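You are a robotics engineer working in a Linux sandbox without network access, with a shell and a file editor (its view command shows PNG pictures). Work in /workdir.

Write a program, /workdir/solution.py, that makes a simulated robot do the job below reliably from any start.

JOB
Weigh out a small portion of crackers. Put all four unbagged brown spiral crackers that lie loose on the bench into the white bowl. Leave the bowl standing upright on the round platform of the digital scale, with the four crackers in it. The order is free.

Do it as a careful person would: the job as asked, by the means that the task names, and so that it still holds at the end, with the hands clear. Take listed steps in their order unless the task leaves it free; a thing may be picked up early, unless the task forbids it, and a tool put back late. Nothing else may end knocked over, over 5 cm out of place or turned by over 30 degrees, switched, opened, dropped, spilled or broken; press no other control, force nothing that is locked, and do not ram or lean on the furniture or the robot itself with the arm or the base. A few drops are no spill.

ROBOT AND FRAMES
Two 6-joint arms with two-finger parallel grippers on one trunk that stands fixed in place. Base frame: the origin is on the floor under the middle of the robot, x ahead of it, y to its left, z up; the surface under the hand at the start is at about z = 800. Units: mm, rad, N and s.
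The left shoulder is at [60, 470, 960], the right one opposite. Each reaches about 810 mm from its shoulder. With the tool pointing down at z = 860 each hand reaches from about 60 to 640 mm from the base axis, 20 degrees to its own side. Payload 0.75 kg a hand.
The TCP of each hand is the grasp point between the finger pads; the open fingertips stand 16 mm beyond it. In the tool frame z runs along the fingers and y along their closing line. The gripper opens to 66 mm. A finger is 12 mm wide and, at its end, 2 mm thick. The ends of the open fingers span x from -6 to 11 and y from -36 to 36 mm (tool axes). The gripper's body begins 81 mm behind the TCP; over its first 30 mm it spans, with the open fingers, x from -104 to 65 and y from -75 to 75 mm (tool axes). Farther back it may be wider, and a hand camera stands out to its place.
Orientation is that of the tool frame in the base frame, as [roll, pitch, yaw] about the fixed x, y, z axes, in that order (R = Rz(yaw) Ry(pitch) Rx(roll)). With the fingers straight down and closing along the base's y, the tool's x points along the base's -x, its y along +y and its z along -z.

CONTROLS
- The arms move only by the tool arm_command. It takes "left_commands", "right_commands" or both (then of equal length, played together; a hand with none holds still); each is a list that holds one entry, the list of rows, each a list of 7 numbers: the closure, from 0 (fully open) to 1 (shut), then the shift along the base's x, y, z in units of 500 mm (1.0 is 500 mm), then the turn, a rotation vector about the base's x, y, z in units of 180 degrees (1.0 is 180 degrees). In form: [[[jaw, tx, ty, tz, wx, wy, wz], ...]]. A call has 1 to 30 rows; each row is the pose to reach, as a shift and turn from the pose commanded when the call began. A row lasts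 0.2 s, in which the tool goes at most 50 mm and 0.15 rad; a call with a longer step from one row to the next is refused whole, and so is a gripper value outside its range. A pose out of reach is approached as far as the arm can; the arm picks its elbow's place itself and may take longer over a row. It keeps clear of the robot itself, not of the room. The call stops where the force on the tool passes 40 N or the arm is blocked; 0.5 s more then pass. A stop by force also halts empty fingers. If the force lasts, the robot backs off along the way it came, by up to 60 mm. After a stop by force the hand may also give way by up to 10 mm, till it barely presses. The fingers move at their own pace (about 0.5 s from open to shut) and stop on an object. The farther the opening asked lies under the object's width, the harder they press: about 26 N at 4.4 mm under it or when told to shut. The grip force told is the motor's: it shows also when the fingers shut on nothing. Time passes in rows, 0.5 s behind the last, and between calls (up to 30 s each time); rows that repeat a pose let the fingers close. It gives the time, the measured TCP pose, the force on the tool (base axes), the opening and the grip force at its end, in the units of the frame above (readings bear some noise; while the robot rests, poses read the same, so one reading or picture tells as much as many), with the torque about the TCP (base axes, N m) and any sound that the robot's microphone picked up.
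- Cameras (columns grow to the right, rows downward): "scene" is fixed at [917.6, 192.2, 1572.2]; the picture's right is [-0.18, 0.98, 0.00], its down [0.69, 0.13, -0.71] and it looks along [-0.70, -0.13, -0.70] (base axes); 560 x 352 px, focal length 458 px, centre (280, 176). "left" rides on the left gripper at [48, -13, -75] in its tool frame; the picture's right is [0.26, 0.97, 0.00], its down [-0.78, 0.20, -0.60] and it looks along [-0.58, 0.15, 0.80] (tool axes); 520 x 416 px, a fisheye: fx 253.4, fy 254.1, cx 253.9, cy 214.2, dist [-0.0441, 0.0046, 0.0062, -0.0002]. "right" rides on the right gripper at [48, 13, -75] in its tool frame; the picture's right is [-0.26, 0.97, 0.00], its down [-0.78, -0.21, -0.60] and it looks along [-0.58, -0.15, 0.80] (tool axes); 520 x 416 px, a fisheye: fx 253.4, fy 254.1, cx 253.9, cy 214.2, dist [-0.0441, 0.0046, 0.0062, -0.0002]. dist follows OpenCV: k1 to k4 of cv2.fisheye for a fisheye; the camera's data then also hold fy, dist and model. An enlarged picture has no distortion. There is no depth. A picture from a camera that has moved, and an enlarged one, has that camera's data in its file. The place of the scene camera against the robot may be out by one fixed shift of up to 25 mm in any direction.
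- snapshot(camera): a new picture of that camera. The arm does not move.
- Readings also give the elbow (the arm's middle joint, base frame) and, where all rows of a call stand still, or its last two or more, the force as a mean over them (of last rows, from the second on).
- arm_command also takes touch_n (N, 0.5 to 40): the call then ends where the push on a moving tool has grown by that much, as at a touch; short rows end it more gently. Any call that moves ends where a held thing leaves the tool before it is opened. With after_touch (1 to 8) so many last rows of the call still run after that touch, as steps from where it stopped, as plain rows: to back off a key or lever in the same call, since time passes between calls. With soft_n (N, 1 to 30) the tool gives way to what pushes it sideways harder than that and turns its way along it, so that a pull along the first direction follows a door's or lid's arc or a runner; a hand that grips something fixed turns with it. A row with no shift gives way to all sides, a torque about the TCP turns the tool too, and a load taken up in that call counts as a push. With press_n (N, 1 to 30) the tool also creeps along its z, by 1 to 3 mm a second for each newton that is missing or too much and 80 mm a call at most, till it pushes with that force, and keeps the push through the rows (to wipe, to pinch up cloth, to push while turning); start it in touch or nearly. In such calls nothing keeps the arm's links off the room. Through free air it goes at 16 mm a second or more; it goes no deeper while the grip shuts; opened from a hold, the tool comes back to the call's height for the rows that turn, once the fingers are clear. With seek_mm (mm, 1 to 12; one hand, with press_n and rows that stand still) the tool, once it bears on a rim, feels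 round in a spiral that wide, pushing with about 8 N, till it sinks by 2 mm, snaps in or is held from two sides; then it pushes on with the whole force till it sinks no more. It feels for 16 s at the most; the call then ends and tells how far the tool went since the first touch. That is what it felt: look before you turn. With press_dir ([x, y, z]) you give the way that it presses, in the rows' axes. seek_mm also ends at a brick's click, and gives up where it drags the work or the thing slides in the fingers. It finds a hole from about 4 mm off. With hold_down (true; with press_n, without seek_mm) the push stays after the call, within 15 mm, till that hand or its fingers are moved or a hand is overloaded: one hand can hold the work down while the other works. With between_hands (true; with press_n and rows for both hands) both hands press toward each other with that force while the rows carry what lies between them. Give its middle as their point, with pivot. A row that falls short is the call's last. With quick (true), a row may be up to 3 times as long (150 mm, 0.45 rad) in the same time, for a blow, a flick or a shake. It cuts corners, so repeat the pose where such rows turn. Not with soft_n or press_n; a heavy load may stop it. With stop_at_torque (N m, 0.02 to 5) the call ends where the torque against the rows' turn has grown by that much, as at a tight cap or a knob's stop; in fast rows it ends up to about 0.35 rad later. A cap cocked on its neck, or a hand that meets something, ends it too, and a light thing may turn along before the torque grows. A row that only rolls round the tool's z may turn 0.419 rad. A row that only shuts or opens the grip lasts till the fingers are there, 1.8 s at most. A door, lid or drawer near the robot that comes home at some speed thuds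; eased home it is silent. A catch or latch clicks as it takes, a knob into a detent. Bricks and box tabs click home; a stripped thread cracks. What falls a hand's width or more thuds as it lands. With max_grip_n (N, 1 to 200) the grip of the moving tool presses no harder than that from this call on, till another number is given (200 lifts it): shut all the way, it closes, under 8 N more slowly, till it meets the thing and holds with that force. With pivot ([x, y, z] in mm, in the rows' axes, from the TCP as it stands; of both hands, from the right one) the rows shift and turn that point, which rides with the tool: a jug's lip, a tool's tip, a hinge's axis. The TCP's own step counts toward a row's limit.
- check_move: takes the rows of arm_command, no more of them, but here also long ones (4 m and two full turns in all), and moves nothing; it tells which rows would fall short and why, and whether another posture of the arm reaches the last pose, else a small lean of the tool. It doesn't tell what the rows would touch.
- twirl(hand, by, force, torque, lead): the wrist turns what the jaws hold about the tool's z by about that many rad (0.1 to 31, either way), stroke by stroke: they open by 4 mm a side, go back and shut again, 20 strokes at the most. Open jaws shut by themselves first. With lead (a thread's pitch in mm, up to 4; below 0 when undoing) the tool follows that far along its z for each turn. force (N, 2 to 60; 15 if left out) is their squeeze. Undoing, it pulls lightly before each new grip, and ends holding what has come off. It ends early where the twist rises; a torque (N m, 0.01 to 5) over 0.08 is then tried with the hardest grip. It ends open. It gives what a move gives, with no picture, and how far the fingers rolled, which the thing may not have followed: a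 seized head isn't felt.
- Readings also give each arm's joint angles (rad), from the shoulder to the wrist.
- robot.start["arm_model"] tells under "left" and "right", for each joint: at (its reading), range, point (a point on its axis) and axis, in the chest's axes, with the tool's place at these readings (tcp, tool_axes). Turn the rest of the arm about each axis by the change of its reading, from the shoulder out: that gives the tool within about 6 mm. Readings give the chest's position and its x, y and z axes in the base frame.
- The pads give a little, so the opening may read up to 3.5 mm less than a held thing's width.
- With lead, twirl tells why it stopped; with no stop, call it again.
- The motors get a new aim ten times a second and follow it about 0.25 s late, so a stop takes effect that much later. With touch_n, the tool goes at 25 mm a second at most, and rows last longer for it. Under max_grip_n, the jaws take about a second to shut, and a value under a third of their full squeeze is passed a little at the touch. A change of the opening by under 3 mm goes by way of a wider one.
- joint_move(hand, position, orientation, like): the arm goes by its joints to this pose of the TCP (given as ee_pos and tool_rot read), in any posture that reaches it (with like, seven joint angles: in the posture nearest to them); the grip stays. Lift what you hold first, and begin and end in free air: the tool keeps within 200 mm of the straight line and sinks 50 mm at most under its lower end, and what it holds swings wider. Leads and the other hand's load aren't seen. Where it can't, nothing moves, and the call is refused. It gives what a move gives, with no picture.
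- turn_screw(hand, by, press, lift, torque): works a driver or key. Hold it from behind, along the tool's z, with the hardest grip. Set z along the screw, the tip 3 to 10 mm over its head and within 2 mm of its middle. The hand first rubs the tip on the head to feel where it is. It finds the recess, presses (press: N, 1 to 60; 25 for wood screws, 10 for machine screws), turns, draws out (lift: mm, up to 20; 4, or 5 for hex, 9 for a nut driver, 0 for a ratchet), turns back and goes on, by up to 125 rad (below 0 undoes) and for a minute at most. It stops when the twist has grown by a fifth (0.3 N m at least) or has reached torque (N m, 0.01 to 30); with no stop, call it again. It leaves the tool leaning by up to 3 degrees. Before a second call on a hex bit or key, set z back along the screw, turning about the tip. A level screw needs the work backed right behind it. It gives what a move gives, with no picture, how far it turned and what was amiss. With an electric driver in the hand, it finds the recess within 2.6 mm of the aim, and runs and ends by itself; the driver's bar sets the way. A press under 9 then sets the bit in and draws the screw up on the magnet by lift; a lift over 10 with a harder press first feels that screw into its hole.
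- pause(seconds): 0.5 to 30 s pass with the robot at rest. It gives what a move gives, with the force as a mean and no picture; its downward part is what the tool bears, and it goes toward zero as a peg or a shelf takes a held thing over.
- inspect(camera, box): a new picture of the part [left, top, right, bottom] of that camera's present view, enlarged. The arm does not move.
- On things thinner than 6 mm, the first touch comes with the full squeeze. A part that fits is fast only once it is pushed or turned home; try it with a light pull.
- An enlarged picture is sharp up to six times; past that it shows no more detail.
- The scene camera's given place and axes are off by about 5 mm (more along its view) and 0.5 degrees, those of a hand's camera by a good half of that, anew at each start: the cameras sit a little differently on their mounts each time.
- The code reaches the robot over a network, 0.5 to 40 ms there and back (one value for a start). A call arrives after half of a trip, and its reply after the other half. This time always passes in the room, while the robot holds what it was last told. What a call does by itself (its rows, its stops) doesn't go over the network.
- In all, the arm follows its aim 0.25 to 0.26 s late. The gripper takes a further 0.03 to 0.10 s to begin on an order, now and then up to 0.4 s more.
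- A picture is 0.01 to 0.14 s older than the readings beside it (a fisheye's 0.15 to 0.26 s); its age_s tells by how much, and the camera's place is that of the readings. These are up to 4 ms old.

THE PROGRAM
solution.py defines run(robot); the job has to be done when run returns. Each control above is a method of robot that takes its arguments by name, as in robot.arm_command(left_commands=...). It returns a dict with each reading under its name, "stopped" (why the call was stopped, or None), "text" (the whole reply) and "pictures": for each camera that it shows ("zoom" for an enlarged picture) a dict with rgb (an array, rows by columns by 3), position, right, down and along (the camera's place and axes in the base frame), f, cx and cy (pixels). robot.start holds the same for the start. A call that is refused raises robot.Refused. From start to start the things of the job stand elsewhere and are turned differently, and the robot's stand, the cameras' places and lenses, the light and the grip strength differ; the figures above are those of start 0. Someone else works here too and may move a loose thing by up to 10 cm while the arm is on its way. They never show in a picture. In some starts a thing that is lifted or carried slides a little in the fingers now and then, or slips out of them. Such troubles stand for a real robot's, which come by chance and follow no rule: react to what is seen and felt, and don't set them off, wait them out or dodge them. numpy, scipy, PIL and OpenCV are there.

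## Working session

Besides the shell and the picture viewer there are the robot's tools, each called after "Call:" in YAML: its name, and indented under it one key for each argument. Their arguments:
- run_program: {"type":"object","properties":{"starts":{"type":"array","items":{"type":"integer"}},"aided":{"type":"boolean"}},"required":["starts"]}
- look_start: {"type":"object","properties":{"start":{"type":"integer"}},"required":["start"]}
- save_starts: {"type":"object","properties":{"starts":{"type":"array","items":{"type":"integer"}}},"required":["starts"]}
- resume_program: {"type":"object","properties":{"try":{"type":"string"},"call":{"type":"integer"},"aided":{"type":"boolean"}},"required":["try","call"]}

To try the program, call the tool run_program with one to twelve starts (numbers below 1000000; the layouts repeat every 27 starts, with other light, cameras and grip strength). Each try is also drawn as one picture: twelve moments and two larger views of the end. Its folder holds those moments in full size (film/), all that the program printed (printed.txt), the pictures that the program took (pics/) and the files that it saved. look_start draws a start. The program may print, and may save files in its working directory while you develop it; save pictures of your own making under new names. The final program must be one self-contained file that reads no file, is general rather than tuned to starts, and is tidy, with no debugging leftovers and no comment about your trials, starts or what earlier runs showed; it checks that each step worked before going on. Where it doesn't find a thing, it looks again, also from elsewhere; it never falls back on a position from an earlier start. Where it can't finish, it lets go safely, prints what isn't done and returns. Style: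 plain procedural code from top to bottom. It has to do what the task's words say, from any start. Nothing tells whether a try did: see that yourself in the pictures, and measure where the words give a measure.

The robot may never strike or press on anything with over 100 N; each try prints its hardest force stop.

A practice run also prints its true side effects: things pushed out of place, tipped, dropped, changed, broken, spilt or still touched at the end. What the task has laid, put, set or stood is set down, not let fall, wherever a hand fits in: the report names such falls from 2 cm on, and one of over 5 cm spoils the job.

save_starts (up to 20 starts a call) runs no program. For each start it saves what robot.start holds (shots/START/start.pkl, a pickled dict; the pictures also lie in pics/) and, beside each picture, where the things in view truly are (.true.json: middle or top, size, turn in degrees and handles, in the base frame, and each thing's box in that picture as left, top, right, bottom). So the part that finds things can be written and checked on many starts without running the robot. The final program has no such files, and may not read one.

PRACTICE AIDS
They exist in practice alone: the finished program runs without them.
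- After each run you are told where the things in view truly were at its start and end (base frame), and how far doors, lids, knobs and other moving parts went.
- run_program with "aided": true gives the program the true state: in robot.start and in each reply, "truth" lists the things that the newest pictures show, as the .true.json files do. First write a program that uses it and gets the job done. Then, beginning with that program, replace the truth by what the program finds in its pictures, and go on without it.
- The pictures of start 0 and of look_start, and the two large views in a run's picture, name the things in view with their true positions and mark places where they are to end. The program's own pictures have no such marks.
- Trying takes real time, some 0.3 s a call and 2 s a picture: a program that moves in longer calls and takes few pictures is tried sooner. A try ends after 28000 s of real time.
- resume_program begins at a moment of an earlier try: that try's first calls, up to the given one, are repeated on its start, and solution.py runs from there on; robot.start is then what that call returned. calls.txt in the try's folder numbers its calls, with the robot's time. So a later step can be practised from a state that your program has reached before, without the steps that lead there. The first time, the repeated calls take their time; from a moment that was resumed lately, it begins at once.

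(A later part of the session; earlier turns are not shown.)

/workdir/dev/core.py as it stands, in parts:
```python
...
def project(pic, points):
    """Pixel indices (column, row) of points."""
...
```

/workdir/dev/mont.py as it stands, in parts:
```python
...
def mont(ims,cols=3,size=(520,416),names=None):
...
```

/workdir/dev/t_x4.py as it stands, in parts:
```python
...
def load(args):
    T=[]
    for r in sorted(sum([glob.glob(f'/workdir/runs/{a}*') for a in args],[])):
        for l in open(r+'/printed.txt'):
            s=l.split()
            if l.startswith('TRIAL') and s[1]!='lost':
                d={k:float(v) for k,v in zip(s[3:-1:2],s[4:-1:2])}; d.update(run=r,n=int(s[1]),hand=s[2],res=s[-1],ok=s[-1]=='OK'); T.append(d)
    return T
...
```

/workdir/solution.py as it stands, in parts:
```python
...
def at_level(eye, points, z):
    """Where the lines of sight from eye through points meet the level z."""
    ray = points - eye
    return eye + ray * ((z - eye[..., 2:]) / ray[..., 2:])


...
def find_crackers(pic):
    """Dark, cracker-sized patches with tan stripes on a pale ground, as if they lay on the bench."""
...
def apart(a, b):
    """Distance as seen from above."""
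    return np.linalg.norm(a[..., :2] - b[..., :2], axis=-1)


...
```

```bash
cd /workdir; sed -n 900,1275p solution.py
```

```text
def plan_release(w, hand, start, gap):
    """The cheapest way for a cracker from start into the bowl, low over the rim: its cost, and the poses
    outside the rim, inside it and just over the pile."""
    yaws, leans, aside = combinations(bearing(hand, w["bowl"]) + np.arange(-2.0, 2.1, 0.25),
                                      np.arange(-0.64, 0.65, 0.08), [0, 6, 12])
    slant = wrap(np.arctan2(w["bowl"][1] - start[1], w["bowl"][0] - start[0]) - yaws)
    inwards = direction(yaws + np.copysign(BESIDE_FINGERS, slant))
    foot = w["bowl"] + np.outer(25 * abs(np.sin(leans - GRASP_LEAN)), [0, 0, 1])
    pile = BOWL_FLOOR + 6 + 3.5 * min(w["in_bowl"], CRACKERS - 1)
    offsets = [[0, 0, BOWL_HEIGHT + 12] - (BOWL_RADIUS + 12) * inwards, [0, 0, BOWL_HEIGHT + 6] - 30 * inwards,
               [0, 0, pile] + direction(yaws) * (aside * np.sign(leans))[:, None]]
    ways = np.array([tip_poses(foot + offset, yaws, leans, yaws) for offset in offsets])
    costs = pose_costs(w, hand, ways[-1], [0, 30, 60, 90], gap + 10, bowl="hollow")
    costs += 16 * (leans - GRASP_LEAN) ** 2 + aside / 8 + 0.6 * abs(abs(slant) - BESIDE_FINGERS)
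    return costs.min(), ways[:, costs.argmin()]


def hand_for_cracker(w, cracker):
    """The cost of bringing this cracker to the bowl, and the hand that does it best."""
    options = []
    for hand in SIDE:
        take, lay = plan_grasp(w, hand, cracker)[0], plan_release(w, hand, cracker["middle"], 45)[0]
        if take > EASY and np.isfinite(lay):
            take = min(take, plan_slide(w, hand, cracker)[0])
        options.append((take + lay + apart(cracker["middle"], w["bowl"]) / 100, hand))
    return min(options)


def forget_cracker(w, place):
    w["loose"] = [other for other in w["loose"] if apart(other["middle"], place) > 20]


def grips(w, hand, least_width):
    return w["read"][hand + "_finger_gap"] > least_width and w["read"][hand + "_finger_force"] > 0.35


def check_cracker_held(w, hand):
    if not grips(w, hand, 20):
        raise RuntimeError("the cracker isn't held across its width")


def reach_down(w, hand, place, pose, gap):
    """Brings the fingertips down to a pose at the cracker, following it by eye; returns where they stand."""
    w["missed"].append(pose)
    travel(w, hand, backed(pose, 80))
    if watch_bowl(w) and room(w, hand, np.linspace(pose, backed(pose, 80), 3), min(gap, OPEN - 8)).min() < -6:
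        raise RuntimeError("the bowl has been moved into the hand's way")
    w["gap"][hand] = gap
    for back in (55, 28):
        home_in(w, hand, backed(pose, back))
        pic = look(w, hand)
        sure = [found for found in loose_crackers(w, pic) if found["whole"] or apart(found["middle"], place) < 12]
        seen = nearest_cracker(sure, place, 40) or {"middle": place}
        if apart(seen["middle"], place) > 12 or shows_bare(w, pic, place):
            raise RuntimeError("the cracker isn't under the hand")
        pose, place = shifted(pose, seen["middle"] - place), seen["middle"]
    touch = touch_down(w, hand, pose)
    if touch[2] > pose[2] + 9.5:
        raise RuntimeError("the fingers met something that stands higher than a cracker")
    return touch


def slide_cracker(w, hand, place, pose, shift):
    """Rests the fingertips on a cracker and draws it over the bench."""
    touch = reach_down(w, hand, place, pose, SLIDING_GAP)
    drive(w, hand, np.r_[shift * (1 + 5 / np.linalg.norm(shift)), 0, 0, 0], 3.0)
    rise(w, hand, touch[2] + 20, 10.0)
    let_go(w, hand, 0)
    forget_cracker(w, place)
    if nearest_cracker(note_things(w, look_at(w, hand, place + shift, 160)), place + shift, 25) is None:
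        raise RuntimeError("the cracker didn't follow the fingers")


def pick_cracker(w, hand, place, grasp, gap):
    touch = reach_down(w, hand, place, grasp, gap)
    ease_off(w, hand, 0.5)
    w["holding"] = ("cracker", touch)
    set_gap(w, hand, 0, CRACKER_GRIP)
    check_cracker_held(w, hand)
    forget_cracker(w, place)
    ease_off(w, hand, -3.0)
    rise(w, hand, touch[2] + 20, 10.0)
    check_cracker_held(w, hand)
    w["missed"] = []


def fetch_cracker(w, hand, place):
    """Looks closely at the cracker near this place, then lays it in the bowl or slides it to a better place."""
    forget_cracker(w, place)
    cracker = nearest_cracker(note_things(w, look_at(w, hand, place, 140)), place, 40)
    if cracker is None:
        raise RuntimeError("the cracker isn't where it was last seen")
    cost, grasp, gap = plan_grasp(w, hand, cracker)
    slide_cost, pose, shift = plan_slide(w, hand, cracker) if cost > EASY else (np.inf, None, None)
    if slide_cost < cost:
        slide_cracker(w, hand, cracker["middle"], pose, shift)
    elif np.isfinite(cost):
        # After a miss, one fingertip and then the other is set a little lower.
        roll = 0.01 * SIDE[hand] * (0, -1, 1, -2, 2)[len(w["missed"]) % 5]
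        grasp[3:5] += roll * direction(grasp[5])[:2]
        pick_cracker(w, hand, cracker["middle"], grasp, gap)
        lay_in_bowl(w, hand)
    else:
        raise RuntimeError(f"the {hand} hand has no room at the cracker")


def carry_cracker(w, hand, goal):
    """Keeps the cracker close over the bench as far as the way is free, then lifts it to the goal."""
    here = true_pose(w, hand)
    way = np.linspace(here, np.r_[goal[:2], here[2], goal[3:]], 40)
    gaps = room(w, hand, way, 45)
    free = np.logical_and.accumulate(gaps > np.minimum(np.maximum.accumulate(gaps) - 2, 40))
    if apart(way[free][-1], here) > 15:
        home_in(w, hand, way[free][-1], 22.0)
    up = raised(hand, way[free][-1], goal[2])
    way = np.vstack([np.linspace(way[free][-1], up, 10), np.linspace(up, goal, 20)])
    gaps = room(w, hand, way, 45)
    if gaps.min() < min(gaps[0], gaps[-1], 10) - 2:
        move(w, hand, backed(way[0], 80), 14.0)
        travel(w, hand, backed(goal, 30), 22.0)
    rise(w, hand, goal[2], 18.0)
    home_in(w, hand, goal, 22.0)
    check_cracker_held(w, hand)


def brown_in_bowl(w, pic):
    """The area of cracker that shows on the bowl's floor."""
    colours, seen, places = top_view(pic, w["bowl"][2] + 12, 2.0, (w["bowl"][:2] - 60, w["bowl"][:2] + 60))
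    red, _, blue = np.moveaxis(cv2.blur(colours, (5, 5)), 2, 0)
    return 4 * np.sum(seen & (apart(places, w["bowl"]) < 58) & (blue < 0.45) & (red > 1.15 * blue))


def check_bowl(w, hand):
    """Looks into the bowl and round it."""
    pic = look_at(w, hand, w["bowl"], 180)
    if not locate_bowl(w, pic):
        w["bowl"] = None
        raise RuntimeError("the bowl isn't where it was last seen")
    note_things(w, pic)
    if brown_in_bowl(w, pic) < 400:
        w["in_bowl"] = 0


def lay_in_bowl(w, hand):
    gap = w["read"][hand + "_finger_gap"]
    watch_bowl(w)
    for _ in range(4):
        planned = w["bowl"]
        cost, way = plan_release(w, hand, w["holding"][1], gap)
        if not np.isfinite(cost):
            raise RuntimeError(f"the {hand} hand can't reach into the bowl")
        carry_cracker(w, hand, raised(hand, way[0], BENCH))
        pic = look(w, hand)
        if not (locate_bowl(w, pic) or confirm_bowl(w, pic) or watch_bowl(w)):
            w["bowl"] = None
            raise RuntimeError("the bowl isn't where it was last seen")
        if apart(w["bowl"], planned) < 15:
            break
    else:
        raise RuntimeError("the bowl isn't under the hand")
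    _, inside, release = shifted(way, w["bowl"] - planned)
    home_in(w, hand, np.array([inside, backed(release, 12)]), 26.0)
    home_in(w, hand, release, 9.0)
    check_cracker_held(w, hand)
    let_go(w, hand, 10)
    w["in_bowl"] += 1
    check_bowl(w, hand)


def let_go(w, hand, wider):
    """Opens the fingers by so much, draws them back and opens them fully."""
    set_gap(w, hand, w["read"][hand + "_finger_gap"] + wider)
    w["holding"] = None
    move(w, hand, raised(hand, backed(true_pose(w, hand), 100), BENCH), 12.0)
    set_gap(w, hand, OPEN)


# ---------------------------------------------------------------- the bowl

def rim_poses(foot, sides, flips):
    """Poses that pinch the bowl's wall at these bearings from its middle, the fingers along the wall."""
    points = foot + direction(sides) * (np.interp(PINCH_HEIGHT, *BOWL_WALL) - 1) + [0, 0, PINCH_HEIGHT]
    return tip_poses(points, sides + flips, np.full(len(sides), WALL_SLOPE), sides + np.pi)


def plan_carry(w, hand, goal):
    """The cheapest way to take the bowl by its rim and stand it at the goal: cost and the two poses."""
    turns, flips = combinations(np.arange(-1.8, 1.9, 0.2), [-np.pi / 2, -1.5 * np.pi])
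    takes, leaves = (rim_poses(foot, bearing(hand, foot) + np.pi + turns, flips) for foot in (w["bowl"], goal))
    first, last = (pose_costs(w, hand, poses, [0, 40, 80], RIM_GAP, bowl="held")
                   + np.where(reachable(hand, shifted(poses, [0, 0, 60])), turns ** 2, np.inf)
                   for poses in (takes, leaves))
    costs = np.where(flips[:, None] == flips, first[:, None] + last + (takes[:, 5:] - leaves[:, 5]) ** 2, np.inf)
    take, leave = np.unravel_index(costs.argmin(), costs.shape)
    return costs.min(), takes[take], leaves[leave]


def hand_for_bowl(w, goal):
    """The cost of carrying the bowl to the goal, and the hand that does it best."""
    return min((plan_carry(w, hand, goal)[0], hand) for hand in SIDE)


def take_bowl(w, hand, goal):
    """Pinches the bowl's wall; returns the pose that will stand the bowl's middle at the goal."""
    check_bowl(w, hand)
    planned = w["bowl"]
    cost, take, leave = plan_carry(w, hand, goal)
    if not np.isfinite(cost):
        raise RuntimeError(f"the {hand} hand can't carry the bowl there")
    travel(w, hand, backed(take, 100))
    home_in(w, hand, backed(take, 70))
    if not locate_bowl(w, look(w, hand), 110) or apart(w["bowl"], planned) > 15:
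        raise RuntimeError("the bowl isn't under the hand")
    take = shifted(take, w["bowl"] - planned)
    w["gap"][hand] = RIM_GAP
    for back in (40, 14, 0):
        home_in(w, hand, backed(take, back), 9.0)
    w["holding"] = ("bowl", take)
    for gap in (20, 13, 7):
        set_gap(w, hand, gap)
    if not 0.8 < set_gap(w, hand, 0, BOWL_GRIP) < 9:
        raise RuntimeError("the bowl's wall isn't between the fingers")
    confirm_bowl(w, look(w, hand))
    take = true_pose(w, hand)
    turn = Rotation.from_rotvec([0, 0, leave[5] - take[5]])
    return as_pose(hand, goal + turn.apply(take[:3] - w["bowl"]), turn * rotation(take))


def set_down(w, hand, pose, level):
    """Carries what the hand holds at this level to a pose, and lets go once it is borne there."""
    rise(w, hand, level, 10.0)
    home_in(w, hand, raised(hand, pose, level), 18.0)
    touch_down(w, hand, pose)
    ease_off(w, hand, 2.0)
    let_go(w, hand, 22)


def stand_on_scale(w, hand):
    note_things(w, look_at(w, hand, w["platform"], 150))
    planned = w["platform"]
    leave = take_bowl(w, hand, planned)
    set_down(w, hand, shifted(leave, w["platform"] - planned), leave[2] + 20)
    w["bowl"] = w["platform"]
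    check_bowl(w, hand)


def bowl_on_scale(w):
    return w["bowl"] is not None and w["bowl"][2] > BENCH + 1


def shift_bowl(w, cost_of):
    """Moves the bowl to a free place on the bench if that makes the next step much easier; says whether it did."""
    present = cost_of(w)
    if present < HARD:
        return False
    nearest = min([w["bowl"][0], w["platform"][0] - 110] + [cracker["middle"][0] + 40 for cracker in w["loose"]])
    options = []
    for x, y in zip(*combinations(nearest + np.arange(0, 81, 40), np.arange(-160, 161, 40))):
        spot = np.array([x, y, BENCH])
        if free_spot(w, spot, BOWL_RADIUS + 12, [cracker["middle"] for cracker in w["loose"]]):
            cost, hand = hand_for_bowl(w, spot)
            options.append((cost + cost_of(dict(w, bowl=spot)) + apart(spot, w["bowl"]) / 100, hand, x, y))
    if not options or not min(options)[0] + 4 < present:
        return False
    _, hand, x, y = min(options)
    spot = np.array([x, y, BENCH])
    leave = take_bowl(w, hand, spot)
    past_scale = beside_scale(w, np.linspace(w["bowl"], spot, 20)).min() < BOWL_RADIUS + 10
    set_down(w, hand, leave, leave[2] + 22 + past_scale * (PLATFORM_TOP - BENCH))
    w["bowl"] = spot
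    check_bowl(w, hand)
    return True


# ---------------------------------------------------------------- the job

def recover(w):
    """Puts back what is still held, frees the hand and looks at where things have got to."""
    hand = w["active"]
    here = true_pose(w, hand)
    thing, taken_at = w["holding"] or (None, None)
    if thing and grips(w, hand, 1.0):
        level = here[2]
        if thing == "cracker" and apart(here, taken_at) > 20:
            level = max(level, PLATFORM_TOP + BOWL_HEIGHT + TIP + 15)
        set_down(w, hand, taken_at, level)
        here = taken_at
    elif thing or here[2] < BENCH + 130:
        let_go(w, hand, 22)
    if thing:
        w["searched"] = False
    if w["bowl"] is None or w["platform"] is None:
        return
    known = len(w["loose"])
    note_things(w, look_at(w, hand, np.r_[here[:2], BENCH], 200))
    if thing == "cracker" and len(w["loose"]) <= known and apart(here, w["bowl"]) < BOWL_RADIUS + 30:
        w["in_bowl"] += 1
    if thing == "bowl":
        w["bowl"] = None


def strays_seen(w):
    """Whether a last look over the bench shows a loose cracker that isn't known yet."""
    for hand in SIDE:
        park(w, hand)
    known = len(w["loose"])
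    for pic in tour(w, wide=False) + [scene(w)]:
        w["loose"] = w["loose"] + [cracker for cracker in note_things(dict(w), pic)
                                   if nearest_cracker(w["loose"], cracker["middle"], 45) is None]
    return len(w["loose"]) > known


def next_step(w):
    """Does what comes next; returns False when nothing is left to do."""
    if w["bowl"] is None or w["platform"] is None:
        w["surveys"] += 1
        survey(w, wide=w["surveys"] > 1)
        return w["surveys"] < 6
    if w["in_bowl"] + len(w["loose"]) < CRACKERS and not w["searched"]:
        w["searched"] = True
        survey(w, wide=True)
        return True
    for cracker in sorted(w["loose"], key=lambda cracker: apart(cracker["middle"], w["bowl"])):
        cost, hand = hand_for_cracker(w, cracker)
        if not bowl_on_scale(w) and hand_for_cracker(dict(w, bowl=w["platform"]), cracker)[0] < min(cost - 0.5, HARD):
            continue
        if shift_bowl(w, lambda world: hand_for_cracker(world, cracker)[0]):
            return True
        if np.isfinite(cost):
            fetch_cracker(w, hand, cracker["middle"])
            return True
    if bowl_on_scale(w) and apart(w["bowl"], w["platform"]) < CENTRED:
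        return strays_seen(w)
    if not shift_bowl(w, lambda world: hand_for_bowl(world, w["platform"])[0]):
        stand_on_scale(w, hand_for_bowl(w, w["platform"])[1])
    return True


def attempt(action, w, *arguments):
    """Runs an action; a setback is printed and gives None."""
    try:
        return action(w, *arguments)
    except (RuntimeError, w["robot"].Refused) as setback:
        print("Setback:", setback)
        w["setbacks"] += 1


def run(robot):
    w = {"robot": robot, "read": robot.start, "gap": {hand: OPEN for hand in SIDE}, "active": "left",
         "holding": None, "looks": 0, "views": [], "features": [], "marks": [], "errors": np.zeros((0, 6)),
         "bowl": None, "platform": None, "jar": None, "edge": None, "loose": [], "in_bowl": 0,
         "missed": [], "setbacks": 0, "surveys": 0, "searched": False, "scene_shift": np.zeros(3)}
    w["aim"] = {hand: read_pose(w, hand) for hand in SIDE}
    w["camera_shifts"] = {hand: [] for hand in SIDE}
    for hand in SIDE:
        on_its_mount(w, hand, robot.start["pictures"][hand])
    for _ in range(40):
        more = attempt(next_step, w)
        if more is False:
            break
        if more is None:
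            attempt(recover, w)
        for _ in range(3):
            if w["holding"]:
                attempt(recover, w)
        if w["holding"]:
            attempt(let_go, w, w["active"], 22)
    for hand in SIDE:
        attempt(park, w, hand)
    inside = max(min(w["in_bowl"], CRACKERS - len(w["loose"])), 0)
    if inside < CRACKERS:
        print(f"Not done: only {inside} of the {CRACKERS} crackers are known to be in the bowl.")
    if not bowl_on_scale(w):
        print("Not done: the bowl isn't seen standing on the scale's platform.")
    elif inside == CRACKERS:
        print("Done: the bowl stands on the scale with the four crackers in it.")
```

View /workdir/runs/049_start153/film.png

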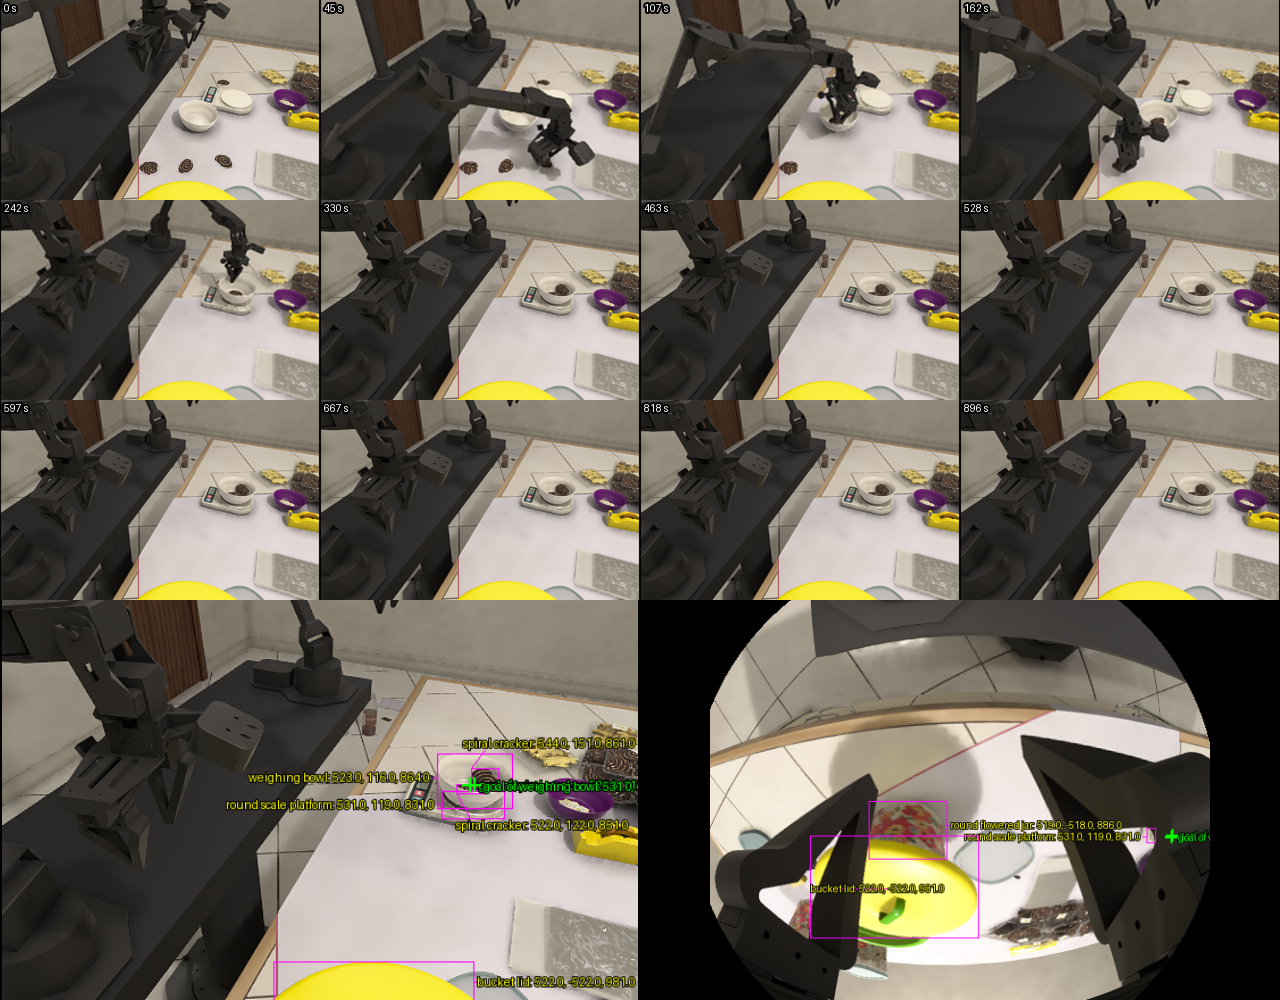

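```bash
cd /workdir; sed -n 262,325p runs/049_start153/calls.txt | cut -c1-170; cat dev/mont.py; cat runs/049_start153/pics/277_left.json; cat dev/build.sh; cat dev/ed.py
```

```text
262 335.6 s snapshot
263 340.9 s arm_command
264 341.9 s arm_command
265 341.9 s snapshot
266 346.1 s arm_command
267 348.5 s arm_command
268 348.5 s snapshot
269 350.8 s arm_command
270 350.8 s snapshot
271 353.1 s arm_command
272 353.1 s snapshot
273 355.1 s arm_command
274 355.1 s snapshot
275 357.8 s arm_command
276 357.9 s snapshot
277 360.2 s arm_command
278 360.2 s snapshot
279 362.5 s arm_command
280 362.5 s snapshot
281 364.6 s arm_command
282 364.6 s snapshot
283 364.9 s snapshot
284 371.2 s arm_command
285 371.2 s snapshot
286 374.8 s arm_command
287 374.8 s snapshot
288 377.1 s arm_command
289 379.4 s arm_command
290 379.4 s snapshot
291 381.7 s arm_command
292 381.7 s snapshot
293 384.1 s arm_command
294 384.1 s snapshot
295 386.2 s arm_command
296 386.2 s snapshot
297 389.0 s arm_command
298 389.0 s snapshot
299 391.3 s arm_command
300 391.3 s snapshot
301 393.7 s arm_command
302 393.7 s snapshot
303 396.0 s arm_command
304 396.0 s snapshot
305 396.4 s snapshot
306 401.3 s arm_command
307 401.3 s snapshot
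308 405.1 s arm_command
309 405.1 s snapshot
310 407.9 s arm_command
311 410.3 s arm_command
312 410.3 s snapshot
313 412.7 s arm_command
314 412.7 s snapshot
315 415.1 s arm_command
316 415.1 s snapshot
317 417.2 s arm_command
318 417.2 s snapshot
319 419.9 s arm_command
320 419.9 s snapshot
321 422.3 s arm_command
322 422.3 s snapshot
323 424.6 s arm_command
324 424.6 s snapshot
325 426.8 s arm_command
import sys,cv2,numpy as np
def mont(ims,cols=3,size=(520,416),names=None):
    out=[]
    for k,im in enumerate(ims):
        if im.ndim==2: im=cv2.cvtColor(im,cv2.COLOR_GRAY2BGR)
        s=min(size[0]/im.shape[1],size[1]/im.shape[0])
        im=cv2.resize(im,None,fx=s,fy=s,interpolation=cv2.INTER_AREA if s<1 else cv2.INTER_CUBIC)[:size[1],:size[0]]
        c=np.zeros((size[1],size[0],3),np.uint8); c[:im.shape[0],:im.shape[1]]=im
        if names: cv2.putText(c,str(names[k]),(3,14),0,.45,(0,255,255),1)
        out.append(c)
    while len(out)%cols: out.append(np.zeros_like(out[0]))
    return np.vstack([np.hstack(out[i:i+cols]) for i in range(0,len(out),cols)])
if __name__=='__main__':
    f=sys.argv[2:]
    cv2.imwrite('/tmp/m.png',mont([cv2.imread(x) for x in f],int(sys.argv[1]),names=[x.split('/')[-1] for x in f]))
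{"position": [208.8, 158.0, 1154.7], "right": [-0.2848, 0.9586, -0.0127], "down": [0.762, 0.2343, 0.6037], "along": [0.5817, 0.1623, -0.797], "f": 253.4, "cx": 253.9, "cy": 214.2, "fy": 254.1, "dist": [-0.0441, 0.0046, 0.0062, -0.0002], "model": "fisheye", "age_s": 0.222}cd /workdir/dev; cat p1_head.py p2_vision.py p3_pose.py p4_motion.py p5_job.py > core.py
if [ "$1" = final ]; then cp core.py ../solution.py; else cat core.py $2 p9_dev.py > ../solution.py; fi
python3 -m py_compile ../solution.py
import re
def sub(f,a,b):
    s=open(f).read(); assert s.count(a)==1,(f,a,s.count(a)); open(f,'w').write(s.replace(a,b))
def put(f,name,text):
    """replace top-level function"""
    s=open(f).read(); m=re.search(r'^def '+name+r'\(.*?(?=\n\n\n|\n*\Z)',s,re.S|re.M); assert m,name
    open(f,'w').write(s[:m.start()]+text.strip('\n')+s[m.end():])
```

```bash
cd /workdir/dev; cat > /tmp/m153.py <<'E'
import sys; sys.path.insert(0,'/workdir/dev')
from mont import mont
from PIL import Image
import numpy as np
names="267_left 273_left 277_left 279_left 281_left 283_left 285_right 287_right 290_right 292_right 293_scene 295_left 298_left 302_left 319_left 321_left".split()
ims=[np.array(Image.open(f'/workdir/runs/049_start153/pics/{n}.png').convert('RGB')) for n in names]
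import inspect; print(inspect.getsource(mont))
r=mont(ims,4,(420,336),names)
try:
    r.save('/tmp/m153.png')
except Exception as e:
    Image.fromarray(r).save('/tmp/m153.png')
E
python3 /tmp/m153.py
```

```text
def mont(ims,cols=3,size=(520,416),names=None):
    out=[]
    for k,im in enumerate(ims):
        if im.ndim==2: im=cv2.cvtColor(im,cv2.COLOR_GRAY2BGR)
        s=min(size[0]/im.shape[1],size[1]/im.shape[0])
        im=cv2.resize(im,None,fx=s,fy=s,interpolation=cv2.INTER_AREA if s<1 else cv2.INTER_CUBIC)[:size[1],:size[0]]
        c=np.zeros((size[1],size[0],3),np.uint8); c[:im.shape[0],:im.shape[1]]=im
        if names: cv2.putText(c,str(names[k]),(3,14),0,.45,(0,255,255),1)
        out.append(c)
    while len(out)%cols: out.append(np.zeros_like(out[0]))
    return np.vstack([np.hstack(out[i:i+cols]) for i in range(0,len(out),cols)])
```

View /tmp/m153.png

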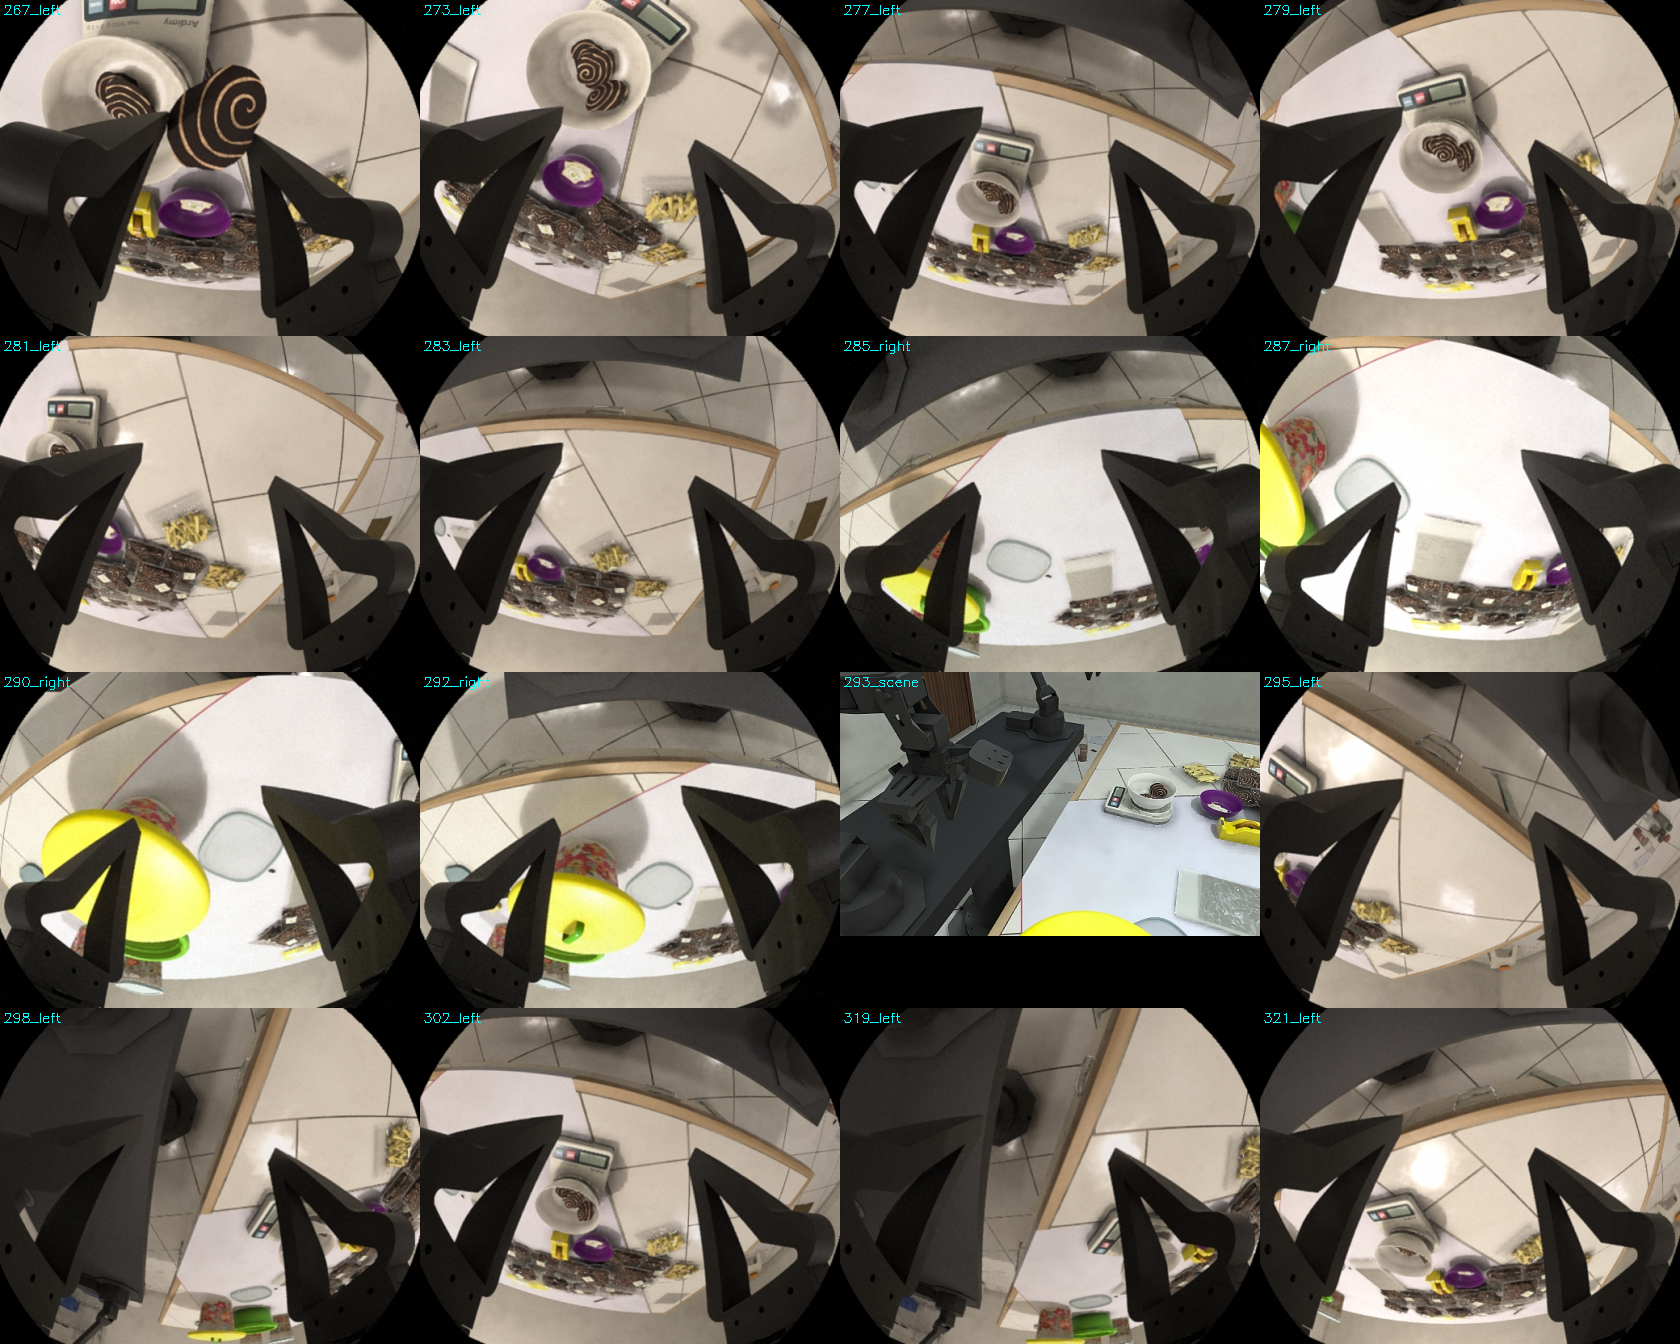

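```bash
cd /workdir/dev; cat > /tmp/s153.py <<'E'
import sys,json,glob,os; sys.path.insert(0,'/workdir')
import numpy as np
from PIL import Image
import solution as S
d='/workdir/runs/049_start153/pics/'
bowl=np.array([523,116,836.])
for f in sorted(glob.glob(d+'*.png')):
    n=os.path.basename(f)
    if not 273<=int(n[:3])<=345: continue
    j=json.load(open(f[:-3]+'json'))
    pic={k:(np.array(v,float) if isinstance(v,list) else v) for k,v in j.items()}
    pic['rgb']=np.array(Image.open(f).convert('RGB'))
    out=[]
    for c in S.find_crackers(pic):
        out.append((np.round(c['middle']).tolist(),len(c['points']),c['whole'],round(float(S.apart(S.at_level(pic['position'],c['middle'],893),bowl)))))
    print(n,np.round(pic['position']),out)
E
python3 /tmp/s153.py; rm -rf /workdir/__pycache__
```

```text
273_left.png [ 450.  140. 1095.] []
277_left.png [ 209.  158. 1155.] []
279_left.png [ 354.  205. 1156.] []
281_left.png [ 346.  357. 1154.] []
283_left.png [ 200.  418. 1174.] []
285_right.png [ 211. -165. 1140.] []
287_right.png [ 352. -207. 1140.] []
290_right.png [ 346. -358. 1134.] []
292_right.png [ 204. -420. 1154.] []
293_scene.png [ 533. -671. 1386.] [([243.0, 367.0, 802.0], 1330, False, 252), ([544.0, 270.0, 802.0], 2327, False, 21), ([538.0, 226.0, 802.0], 2237, False, 33)]
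295_left.png [ 199.  320. 1054.] []
298_left.png [ 228.  404. 1107.] []
302_left.png [ 210.  159. 1156.] []
304_left.png [ 352.  206. 1156.] []
306_left.png [ 348.  355. 1152.] []
308_left.png [ 201.  418. 1174.] []
310_right.png [ 211. -162. 1140.] []
312_right.png [ 350. -203. 1140.] []
314_right.png [ 344. -358. 1133.] []
316_right.png [ 204. -419. 1156.] []
317_scene.png [ 533. -671. 1386.] [([243.0, 367.0, 802.0], 1334, False, 252), ([544.0, 270.0, 802.0], 2330, False, 21), ([538.0, 226.0, 802.0], 2238, False, 33)]
319_left.png [ 229.  405. 1052.] []
321_left.png [ 194.  370. 1105.] [([592.0, 81.0, 802.0], 1223, np.False_, 72)]
324_left.png [ 208.  159. 1153.] [([588.0, 163.0, 802.0], 2351, np.False_, 57)]
326_left.png [ 354.  205. 1154.] [([564.0, 150.0, 802.0], 1933, False, 50)]
328_left.png [ 349.  358. 1152.] []
331_left.png [ 203.  418. 1171.] []
333_right.png [ 210. -164. 1139.] []
335_right.png [ 350. -204. 1140.] []
337_right.png [ 345. -358. 1133.] []
339_right.png [ 203. -418. 1155.] []
340_scene.png [ 533. -671. 1386.] [([243.0, 367.0, 802.0], 1340, False, 252), ([544.0, 270.0, 802.0], 2333, False, 21), ([538.0, 226.0, 802.0], 2241, False, 33)]
342_left.png [ 191.  370. 1053.] []
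344_left.png [ 202.  320. 1103.] []
```

```bash
cd /workdir/dev; cat > /tmp/z153.py <<'E'
import sys,json; sys.path.insert(0,'/workdir/dev')
import numpy as np, cv2
import core as S
d='/workdir/runs/049_start153/pics/293_scene'
j=json.load(open(d+'.json')); pic={k:(np.array(v,float) if isinstance(v,list) else v) for k,v in j.items()}
u,v=S.project(pic,[243,367,802]); print(u,v)
im=cv2.imread(d+'.png'); u,v=int(u),int(v)
c=cv2.resize(im[v-60:v+80,u-60:u+140],None,fx=5,fy=5,interpolation=cv2.INTER_CUBIC)
cv2.circle(c,(302,302),70,(0,255,0),1); cv2.imwrite('/tmp/z.png',c)
E
python3 /tmp/z153.py; cat p9_dev.py; ls /workdir/runs/*/log.pkl | wc -l; ls /workdir/runs/*/log.pkl | tail -40 | tr '\n' ' '; ls /workdir/shots | tr '\n' ' '
```

```text
321.7548722262702 115.72727176246457


# ======== DEV ========
import pickle, time, traceback
np.set_printoptions(suppress=True, linewidth=220, precision=1)
_LOG = []; _W = {}
def _fmt(p): return f"{np.round(p[:3],1)} {np.round(np.degrees(p[3:]),1)}"
class _Rob:
    def __init__(s, r): s._r = r; s.start = r.start; s.Refused = r.Refused; s.n = 0; _LOG.append(('start', {}, r.start))
    def __getattr__(s, k):
        def f(**a):
            s.n += 1
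            r = getattr(s._r, k)(**a); _LOG.append((k, a, r))
            if r.get('truth') and k == 'snapshot':
                t = [(x['name'][:6], [int(v) for v in x['centre']], x['tilt']) for x in r['truth'] if x['name'] in ('spiral cracker', 'weighing bowl')]
                new = [x for x in t if x not in _W.setdefault('t', [])]
                if new: print('      TRUTH', new); _W['t'] += new
            return r
        return f
def _wrap(name, post):
    g = globals(); f = g.get(name)
    if f is None: return
    def h(*a, **k):
        if post is None: print(f"[{a[0]['robot'].n} t={a[0]['read']['time_s']}] {name}", *[np.round(x, 2) if isinstance(x, (np.ndarray, float)) else x for x in a[1:] if not isinstance(x, dict)])
        r = f(*a, **k)
        if post: post(r, *a, **k)
        return r
    g[name] = h
def _send(r, w, hand, poses, **k):
    R = w['read']; print(f"    .{w['robot'].n} {hand[0]} true {_fmt(true_pose(w,hand))} lag {_fmt(read_pose(w,hand)-w['aim'][hand])} F {np.array(R.get(hand+'_mean force',R[hand+'_wrist_force']))} gap {R[hand+'_finger_gap']} {R[hand+'_finger_force']}", *[l for l in R['text'].split('\n') if 'sound' in l or 'heard' in l])
def _look(r, w, hand):
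    e = pose_error(w, hand, True); n = len(w['views']) - 1
    print(f"  [{w['robot'].n}] look {hand} err {np.degrees(e[:3])} {e[3:]} links {sum(f[1]==n for f in w['features'])} {sum(f[1]==n for f in w['marks'])}")
_wrap('send', _send); _wrap('look', _look)
_wrap('find_ring', lambda r, pic, rad, *a, **k: print(f"      ring {rad} {r[0]:.2f} {r[1]}") if (r[0] > .3 or (len(a) == 3 and a[2] == 20)) and not pic.get('quiet') else 0)
_wrap('note_things', lambda r, w, pic: print('   things bowl', w['bowl'], 'plat', w['platform'], 'loose', *[c['middle'] for c in w['loose']], [len(c['points']) for c in r]))
_wrap('confirm_bowl', lambda r, w, p: print('   confirm', r, w['bowl']))
_wrap('watch_bowl', lambda r, w: print('   watch', r, w['bowl']))
_wrap('align_scene', lambda r, w, p: print('   align', w['scene_shift']))
_wrap('find_jar', lambda r, p: print('   jar', r))
_wrap('brown_in_bowl', lambda r, *a: print('   brown', r))
_wrap('nearest_cracker', lambda r, c, p, within: print('   cracker', r and (r['middle'], len(r['points']))) if within == 40 else 0)
import sys
def _top(): return not sys._getframe(3).f_code.co_name.startswith(('hand_for', '<genexpr', 'plan_'))
_wrap('plan_grasp', lambda r, *a: print('   grasp', r[1] is not None and _fmt(r[1]), round(r[0], 1), round(r[2])) if _top() else 0)
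_wrap('plan_slide', lambda r, *a: print('   slide', r[1] is not None and _fmt(r[1]), round(r[0], 1), r[2]) if _top() else 0)
_wrap('find_bench_edge', lambda r, p: print('   edge', r))
_wrap('touch_down', lambda r, w, h, g: print('   touch', _fmt(r - g)))
_wrap('plan_release', lambda r, *a: print('   release', a[1], *map(_fmt, r[1]), round(r[0], 1)) if _top() else 0)
_wrap('plan_carry', lambda r, *a: print('   carry', a[1], _fmt(r[1]), _fmt(r[2]), round(r[0], 1)) if _top() else 0)
_wrap('hand_for_cracker', lambda r, w, c: print('   option', c['middle'], w['bowl'], round(r[0], 1), r[1]))
for _n in ('survey', 'fetch_cracker', 'slide_cracker', 'pick_cracker', 'lay_in_bowl', 'take_bowl', 'set_down', 'touch_down', 'let_go', 'recover', 'check_bowl'): _wrap(_n, None)
_run = run
def run(robot):
    t = time.process_time()
    for h in SIDE:
        if h not in robot.start['pictures']: robot.start['pictures'][h] = robot.snapshot(camera=h)['pictures'][h]
    try: _run(_Rob(robot))
    except Exception: traceback.print_exc(file=__import__('sys').stdout); print('CRASH')
    finally: pickle.dump(_LOG, open('log.pkl', 'wb'))
    print('cpu', round(time.process_time() - t)); print(' ' * 3000)
116
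/workdir/runs/028_start0/log.pkl /workdir/runs/029_start15/log.pkl /workdir/runs/029_start16/log.pkl /workdir/runs/029_start17/log.pkl /workdir/runs/029_start18/log.pkl /workdir/runs/029_start20/log.pkl /workdir/runs/029_start21/log.pkl /workdir/runs/029_start23/log.pkl /workdir/runs/029_start24/log.pkl /workdir/runs/029_start25/log.pkl /workdir/runs/029_start4/log.pkl /workdir/runs/030_start10/log.pkl /workdir/runs/030_start22/log.pkl /workdir/runs/031_start101/log.pkl /workdir/runs/031_start102/log.pkl /workdir/runs/031_start103/log.pkl /workdir/runs/031_start104/log.pkl /workdir/runs/031_start105/log.pkl /workdir/runs/031_start106/log.pkl /workdir/runs/031_start107/log.pkl /workdir/runs/031_start108/log.pkl /workdir/runs/031_start109/log.pkl /workdir/runs/031_start110/log.pkl /workdir/runs/036_start105/log.pkl /workdir/runs/037_start105/log.pkl /workdir/runs/038_start105/log.pkl /workdir/runs/039_start105/log.pkl /workdir/runs/040_start106/log.pkl /workdir/runs/040_start111/log.pkl /workdir/runs/040_start112/log.pkl /workdir/runs/040_start113/log.pkl /workdir/runs/040_start114/log.pkl /workdir/runs/040_start115/log.pkl /workdir/runs/040_start116/log.pkl /workdir/runs/040_start117/log.pkl /workdir/runs/040_start118/log.pkl /workdir/runs/040_start119/log.pkl /workdir/runs/047_start121/log.pkl /workdir/runs/047_start123/log.pkl /workdir/runs/047_start125/log.pkl 0 1 10 11 12 13 14 15 16 17 18 19 2 20 21 22 23 24 25 26 27 28 29 3 30 31 32 33 34 35 36 37 38 39 4 5 6 7 8 9 
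```

View /tmp/z.png

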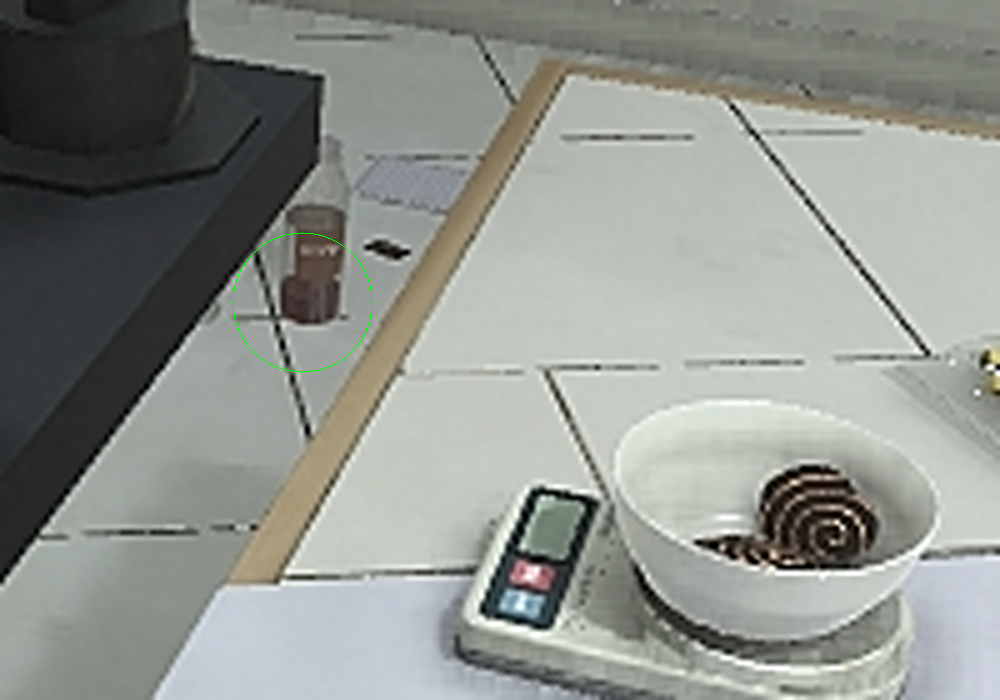

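```bash
cd /workdir; cat > /tmp/edge.py <<'E'
import re,glob,json,os,numpy as np
rows={}
for f in sorted(glob.glob('/workdir/runs/0[234]*/printed.txt')):
    s=open(f).read(); e=re.findall(r'^\s+edge (\S+)',s,re.M)
    if not e: continue
    st=int(re.search(r'start(\d+)',f).group(1)); L=st%27
    xs=[]
    for t in glob.glob(f'/workdir/shots/{L}/**/*.true.json',recursive=True):
        j=json.load(open(t)); j=j if isinstance(j,list) else j.get('things',j)
        xs+=[x['centre'][0] for x in j if x['name']=='spiral cracker']
    m=re.findall(r'things bowl.*loose (.*)',s)
    lx=[float(v) for l in m for v in re.findall(r'\[\s*(-?\d+\.\d*)\s+-?\d+\.\d*\s+\d+\.\d*\]',l)]
    rows.setdefault(L,[]).append((f.split('/')[3],e,min(xs) if xs else None,min(lx) if lx else None))
for L in sorted(rows):
    print(L,' | '.join(f"{r[0][4:]} e{','.join(r[1])} true{r[2]} seen{r[3]}" for r in rows[L][-3:]))
E
python3 /tmp/edge.py
```

```text
0 start0 e235.0 true287.0 seen281.2 | start0 e235.0 true287.0 seen281.2 | start108 e241.0 true287.0 seen287.9
1 start1 e286.0 true381.0 seen373.9 | start109 e286.0 true381.0 seen379.6
2 start2 e241.0 true305.0 seen300.4 | start110 e241.0 true305.0 seen306.0
3 start111 e238.0 true274.0 seen274.4
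4 start4 e238.0 true314.0 seen306.7 | start4 e238.0 true314.0 seen306.7 | start112 e241.0 true314.0 seen282.0
5 start113 e238.0 true277.0 seen274.5
6 start114 e238.0 true266.0 seen257.2
7 start115 e238.0 true308.0 seen305.7
8 start8 e235.0 true305.0 seen289.8 | start116 e235.0 true305.0 seen297.7
9 start9 e232.0 true379.0 seen370.2 | start117 e235.0 true379.0 seen370.3
10 start10 e238.0 true300.0 seen297.4 | start10 e238.0 true300.0 seen297.4 | start118 e241.0 true300.0 seen302.1
11 start11 e190.0 true271.0 seen257.7 | start119 e190.0 true271.0 seen253.1
12 start12 e187.0 true224.0 seen216.4
13 start13 e238.0 true285.0 seen284.9 | start121 e241.0 true285.0 seen277.6
15 start15 e238.0 true294.0 seen288.6 | start15 e238.0 true294.0 seen288.6 | start123 e238.0 true294.0 seen289.0
16 start16 e238.0 true305.0 seen292.2 | start16 e238.0 true305.0 seen292.2
17 start17 e238.0 true289.0 seen284.2 | start17 e238.0 true289.0 seen284.2 | start125 e241.0 true289.0 seen287.8
18 start18 e289.0 true337.0 seen332.2 | start18 e289.0 true337.0 seen332.2
20 start20 e187.0 true282.0 seen265.6 | start20 e187.0 true282.0 seen265.6 | start101 e193.0 true282.0 seen283.3
21 start21 e241.0 true278.0 seen268.0 | start21 e241.0 true278.0 seen268.0 | start102 e238.0 true278.0 seen267.8
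22 start22 e295.0 true337.0 seen332.2 | start103 e292.0 true337.0 seen331.6
23 start23 e238.0 true281.0 seen286.1 | start23 e238.0 true281.0 seen279.8 | start104 e238.0 true281.0 seen278.8
24 start105 e193.0 true248.0 seen249.2 | start105 e190.0,193.0,193.0,196.0,196.0,196.0 true248.0 seen379.4 | start105 e193.0,193.0 true248.0 seen305.4
25 start25 e190.0 true271.0 seen268.5 | start106 e190.0 true271.0 seen252.1 | start106 e190.0 true271.0 seen266.3
26 start107 e241.0 true283.0 seen275.5
```

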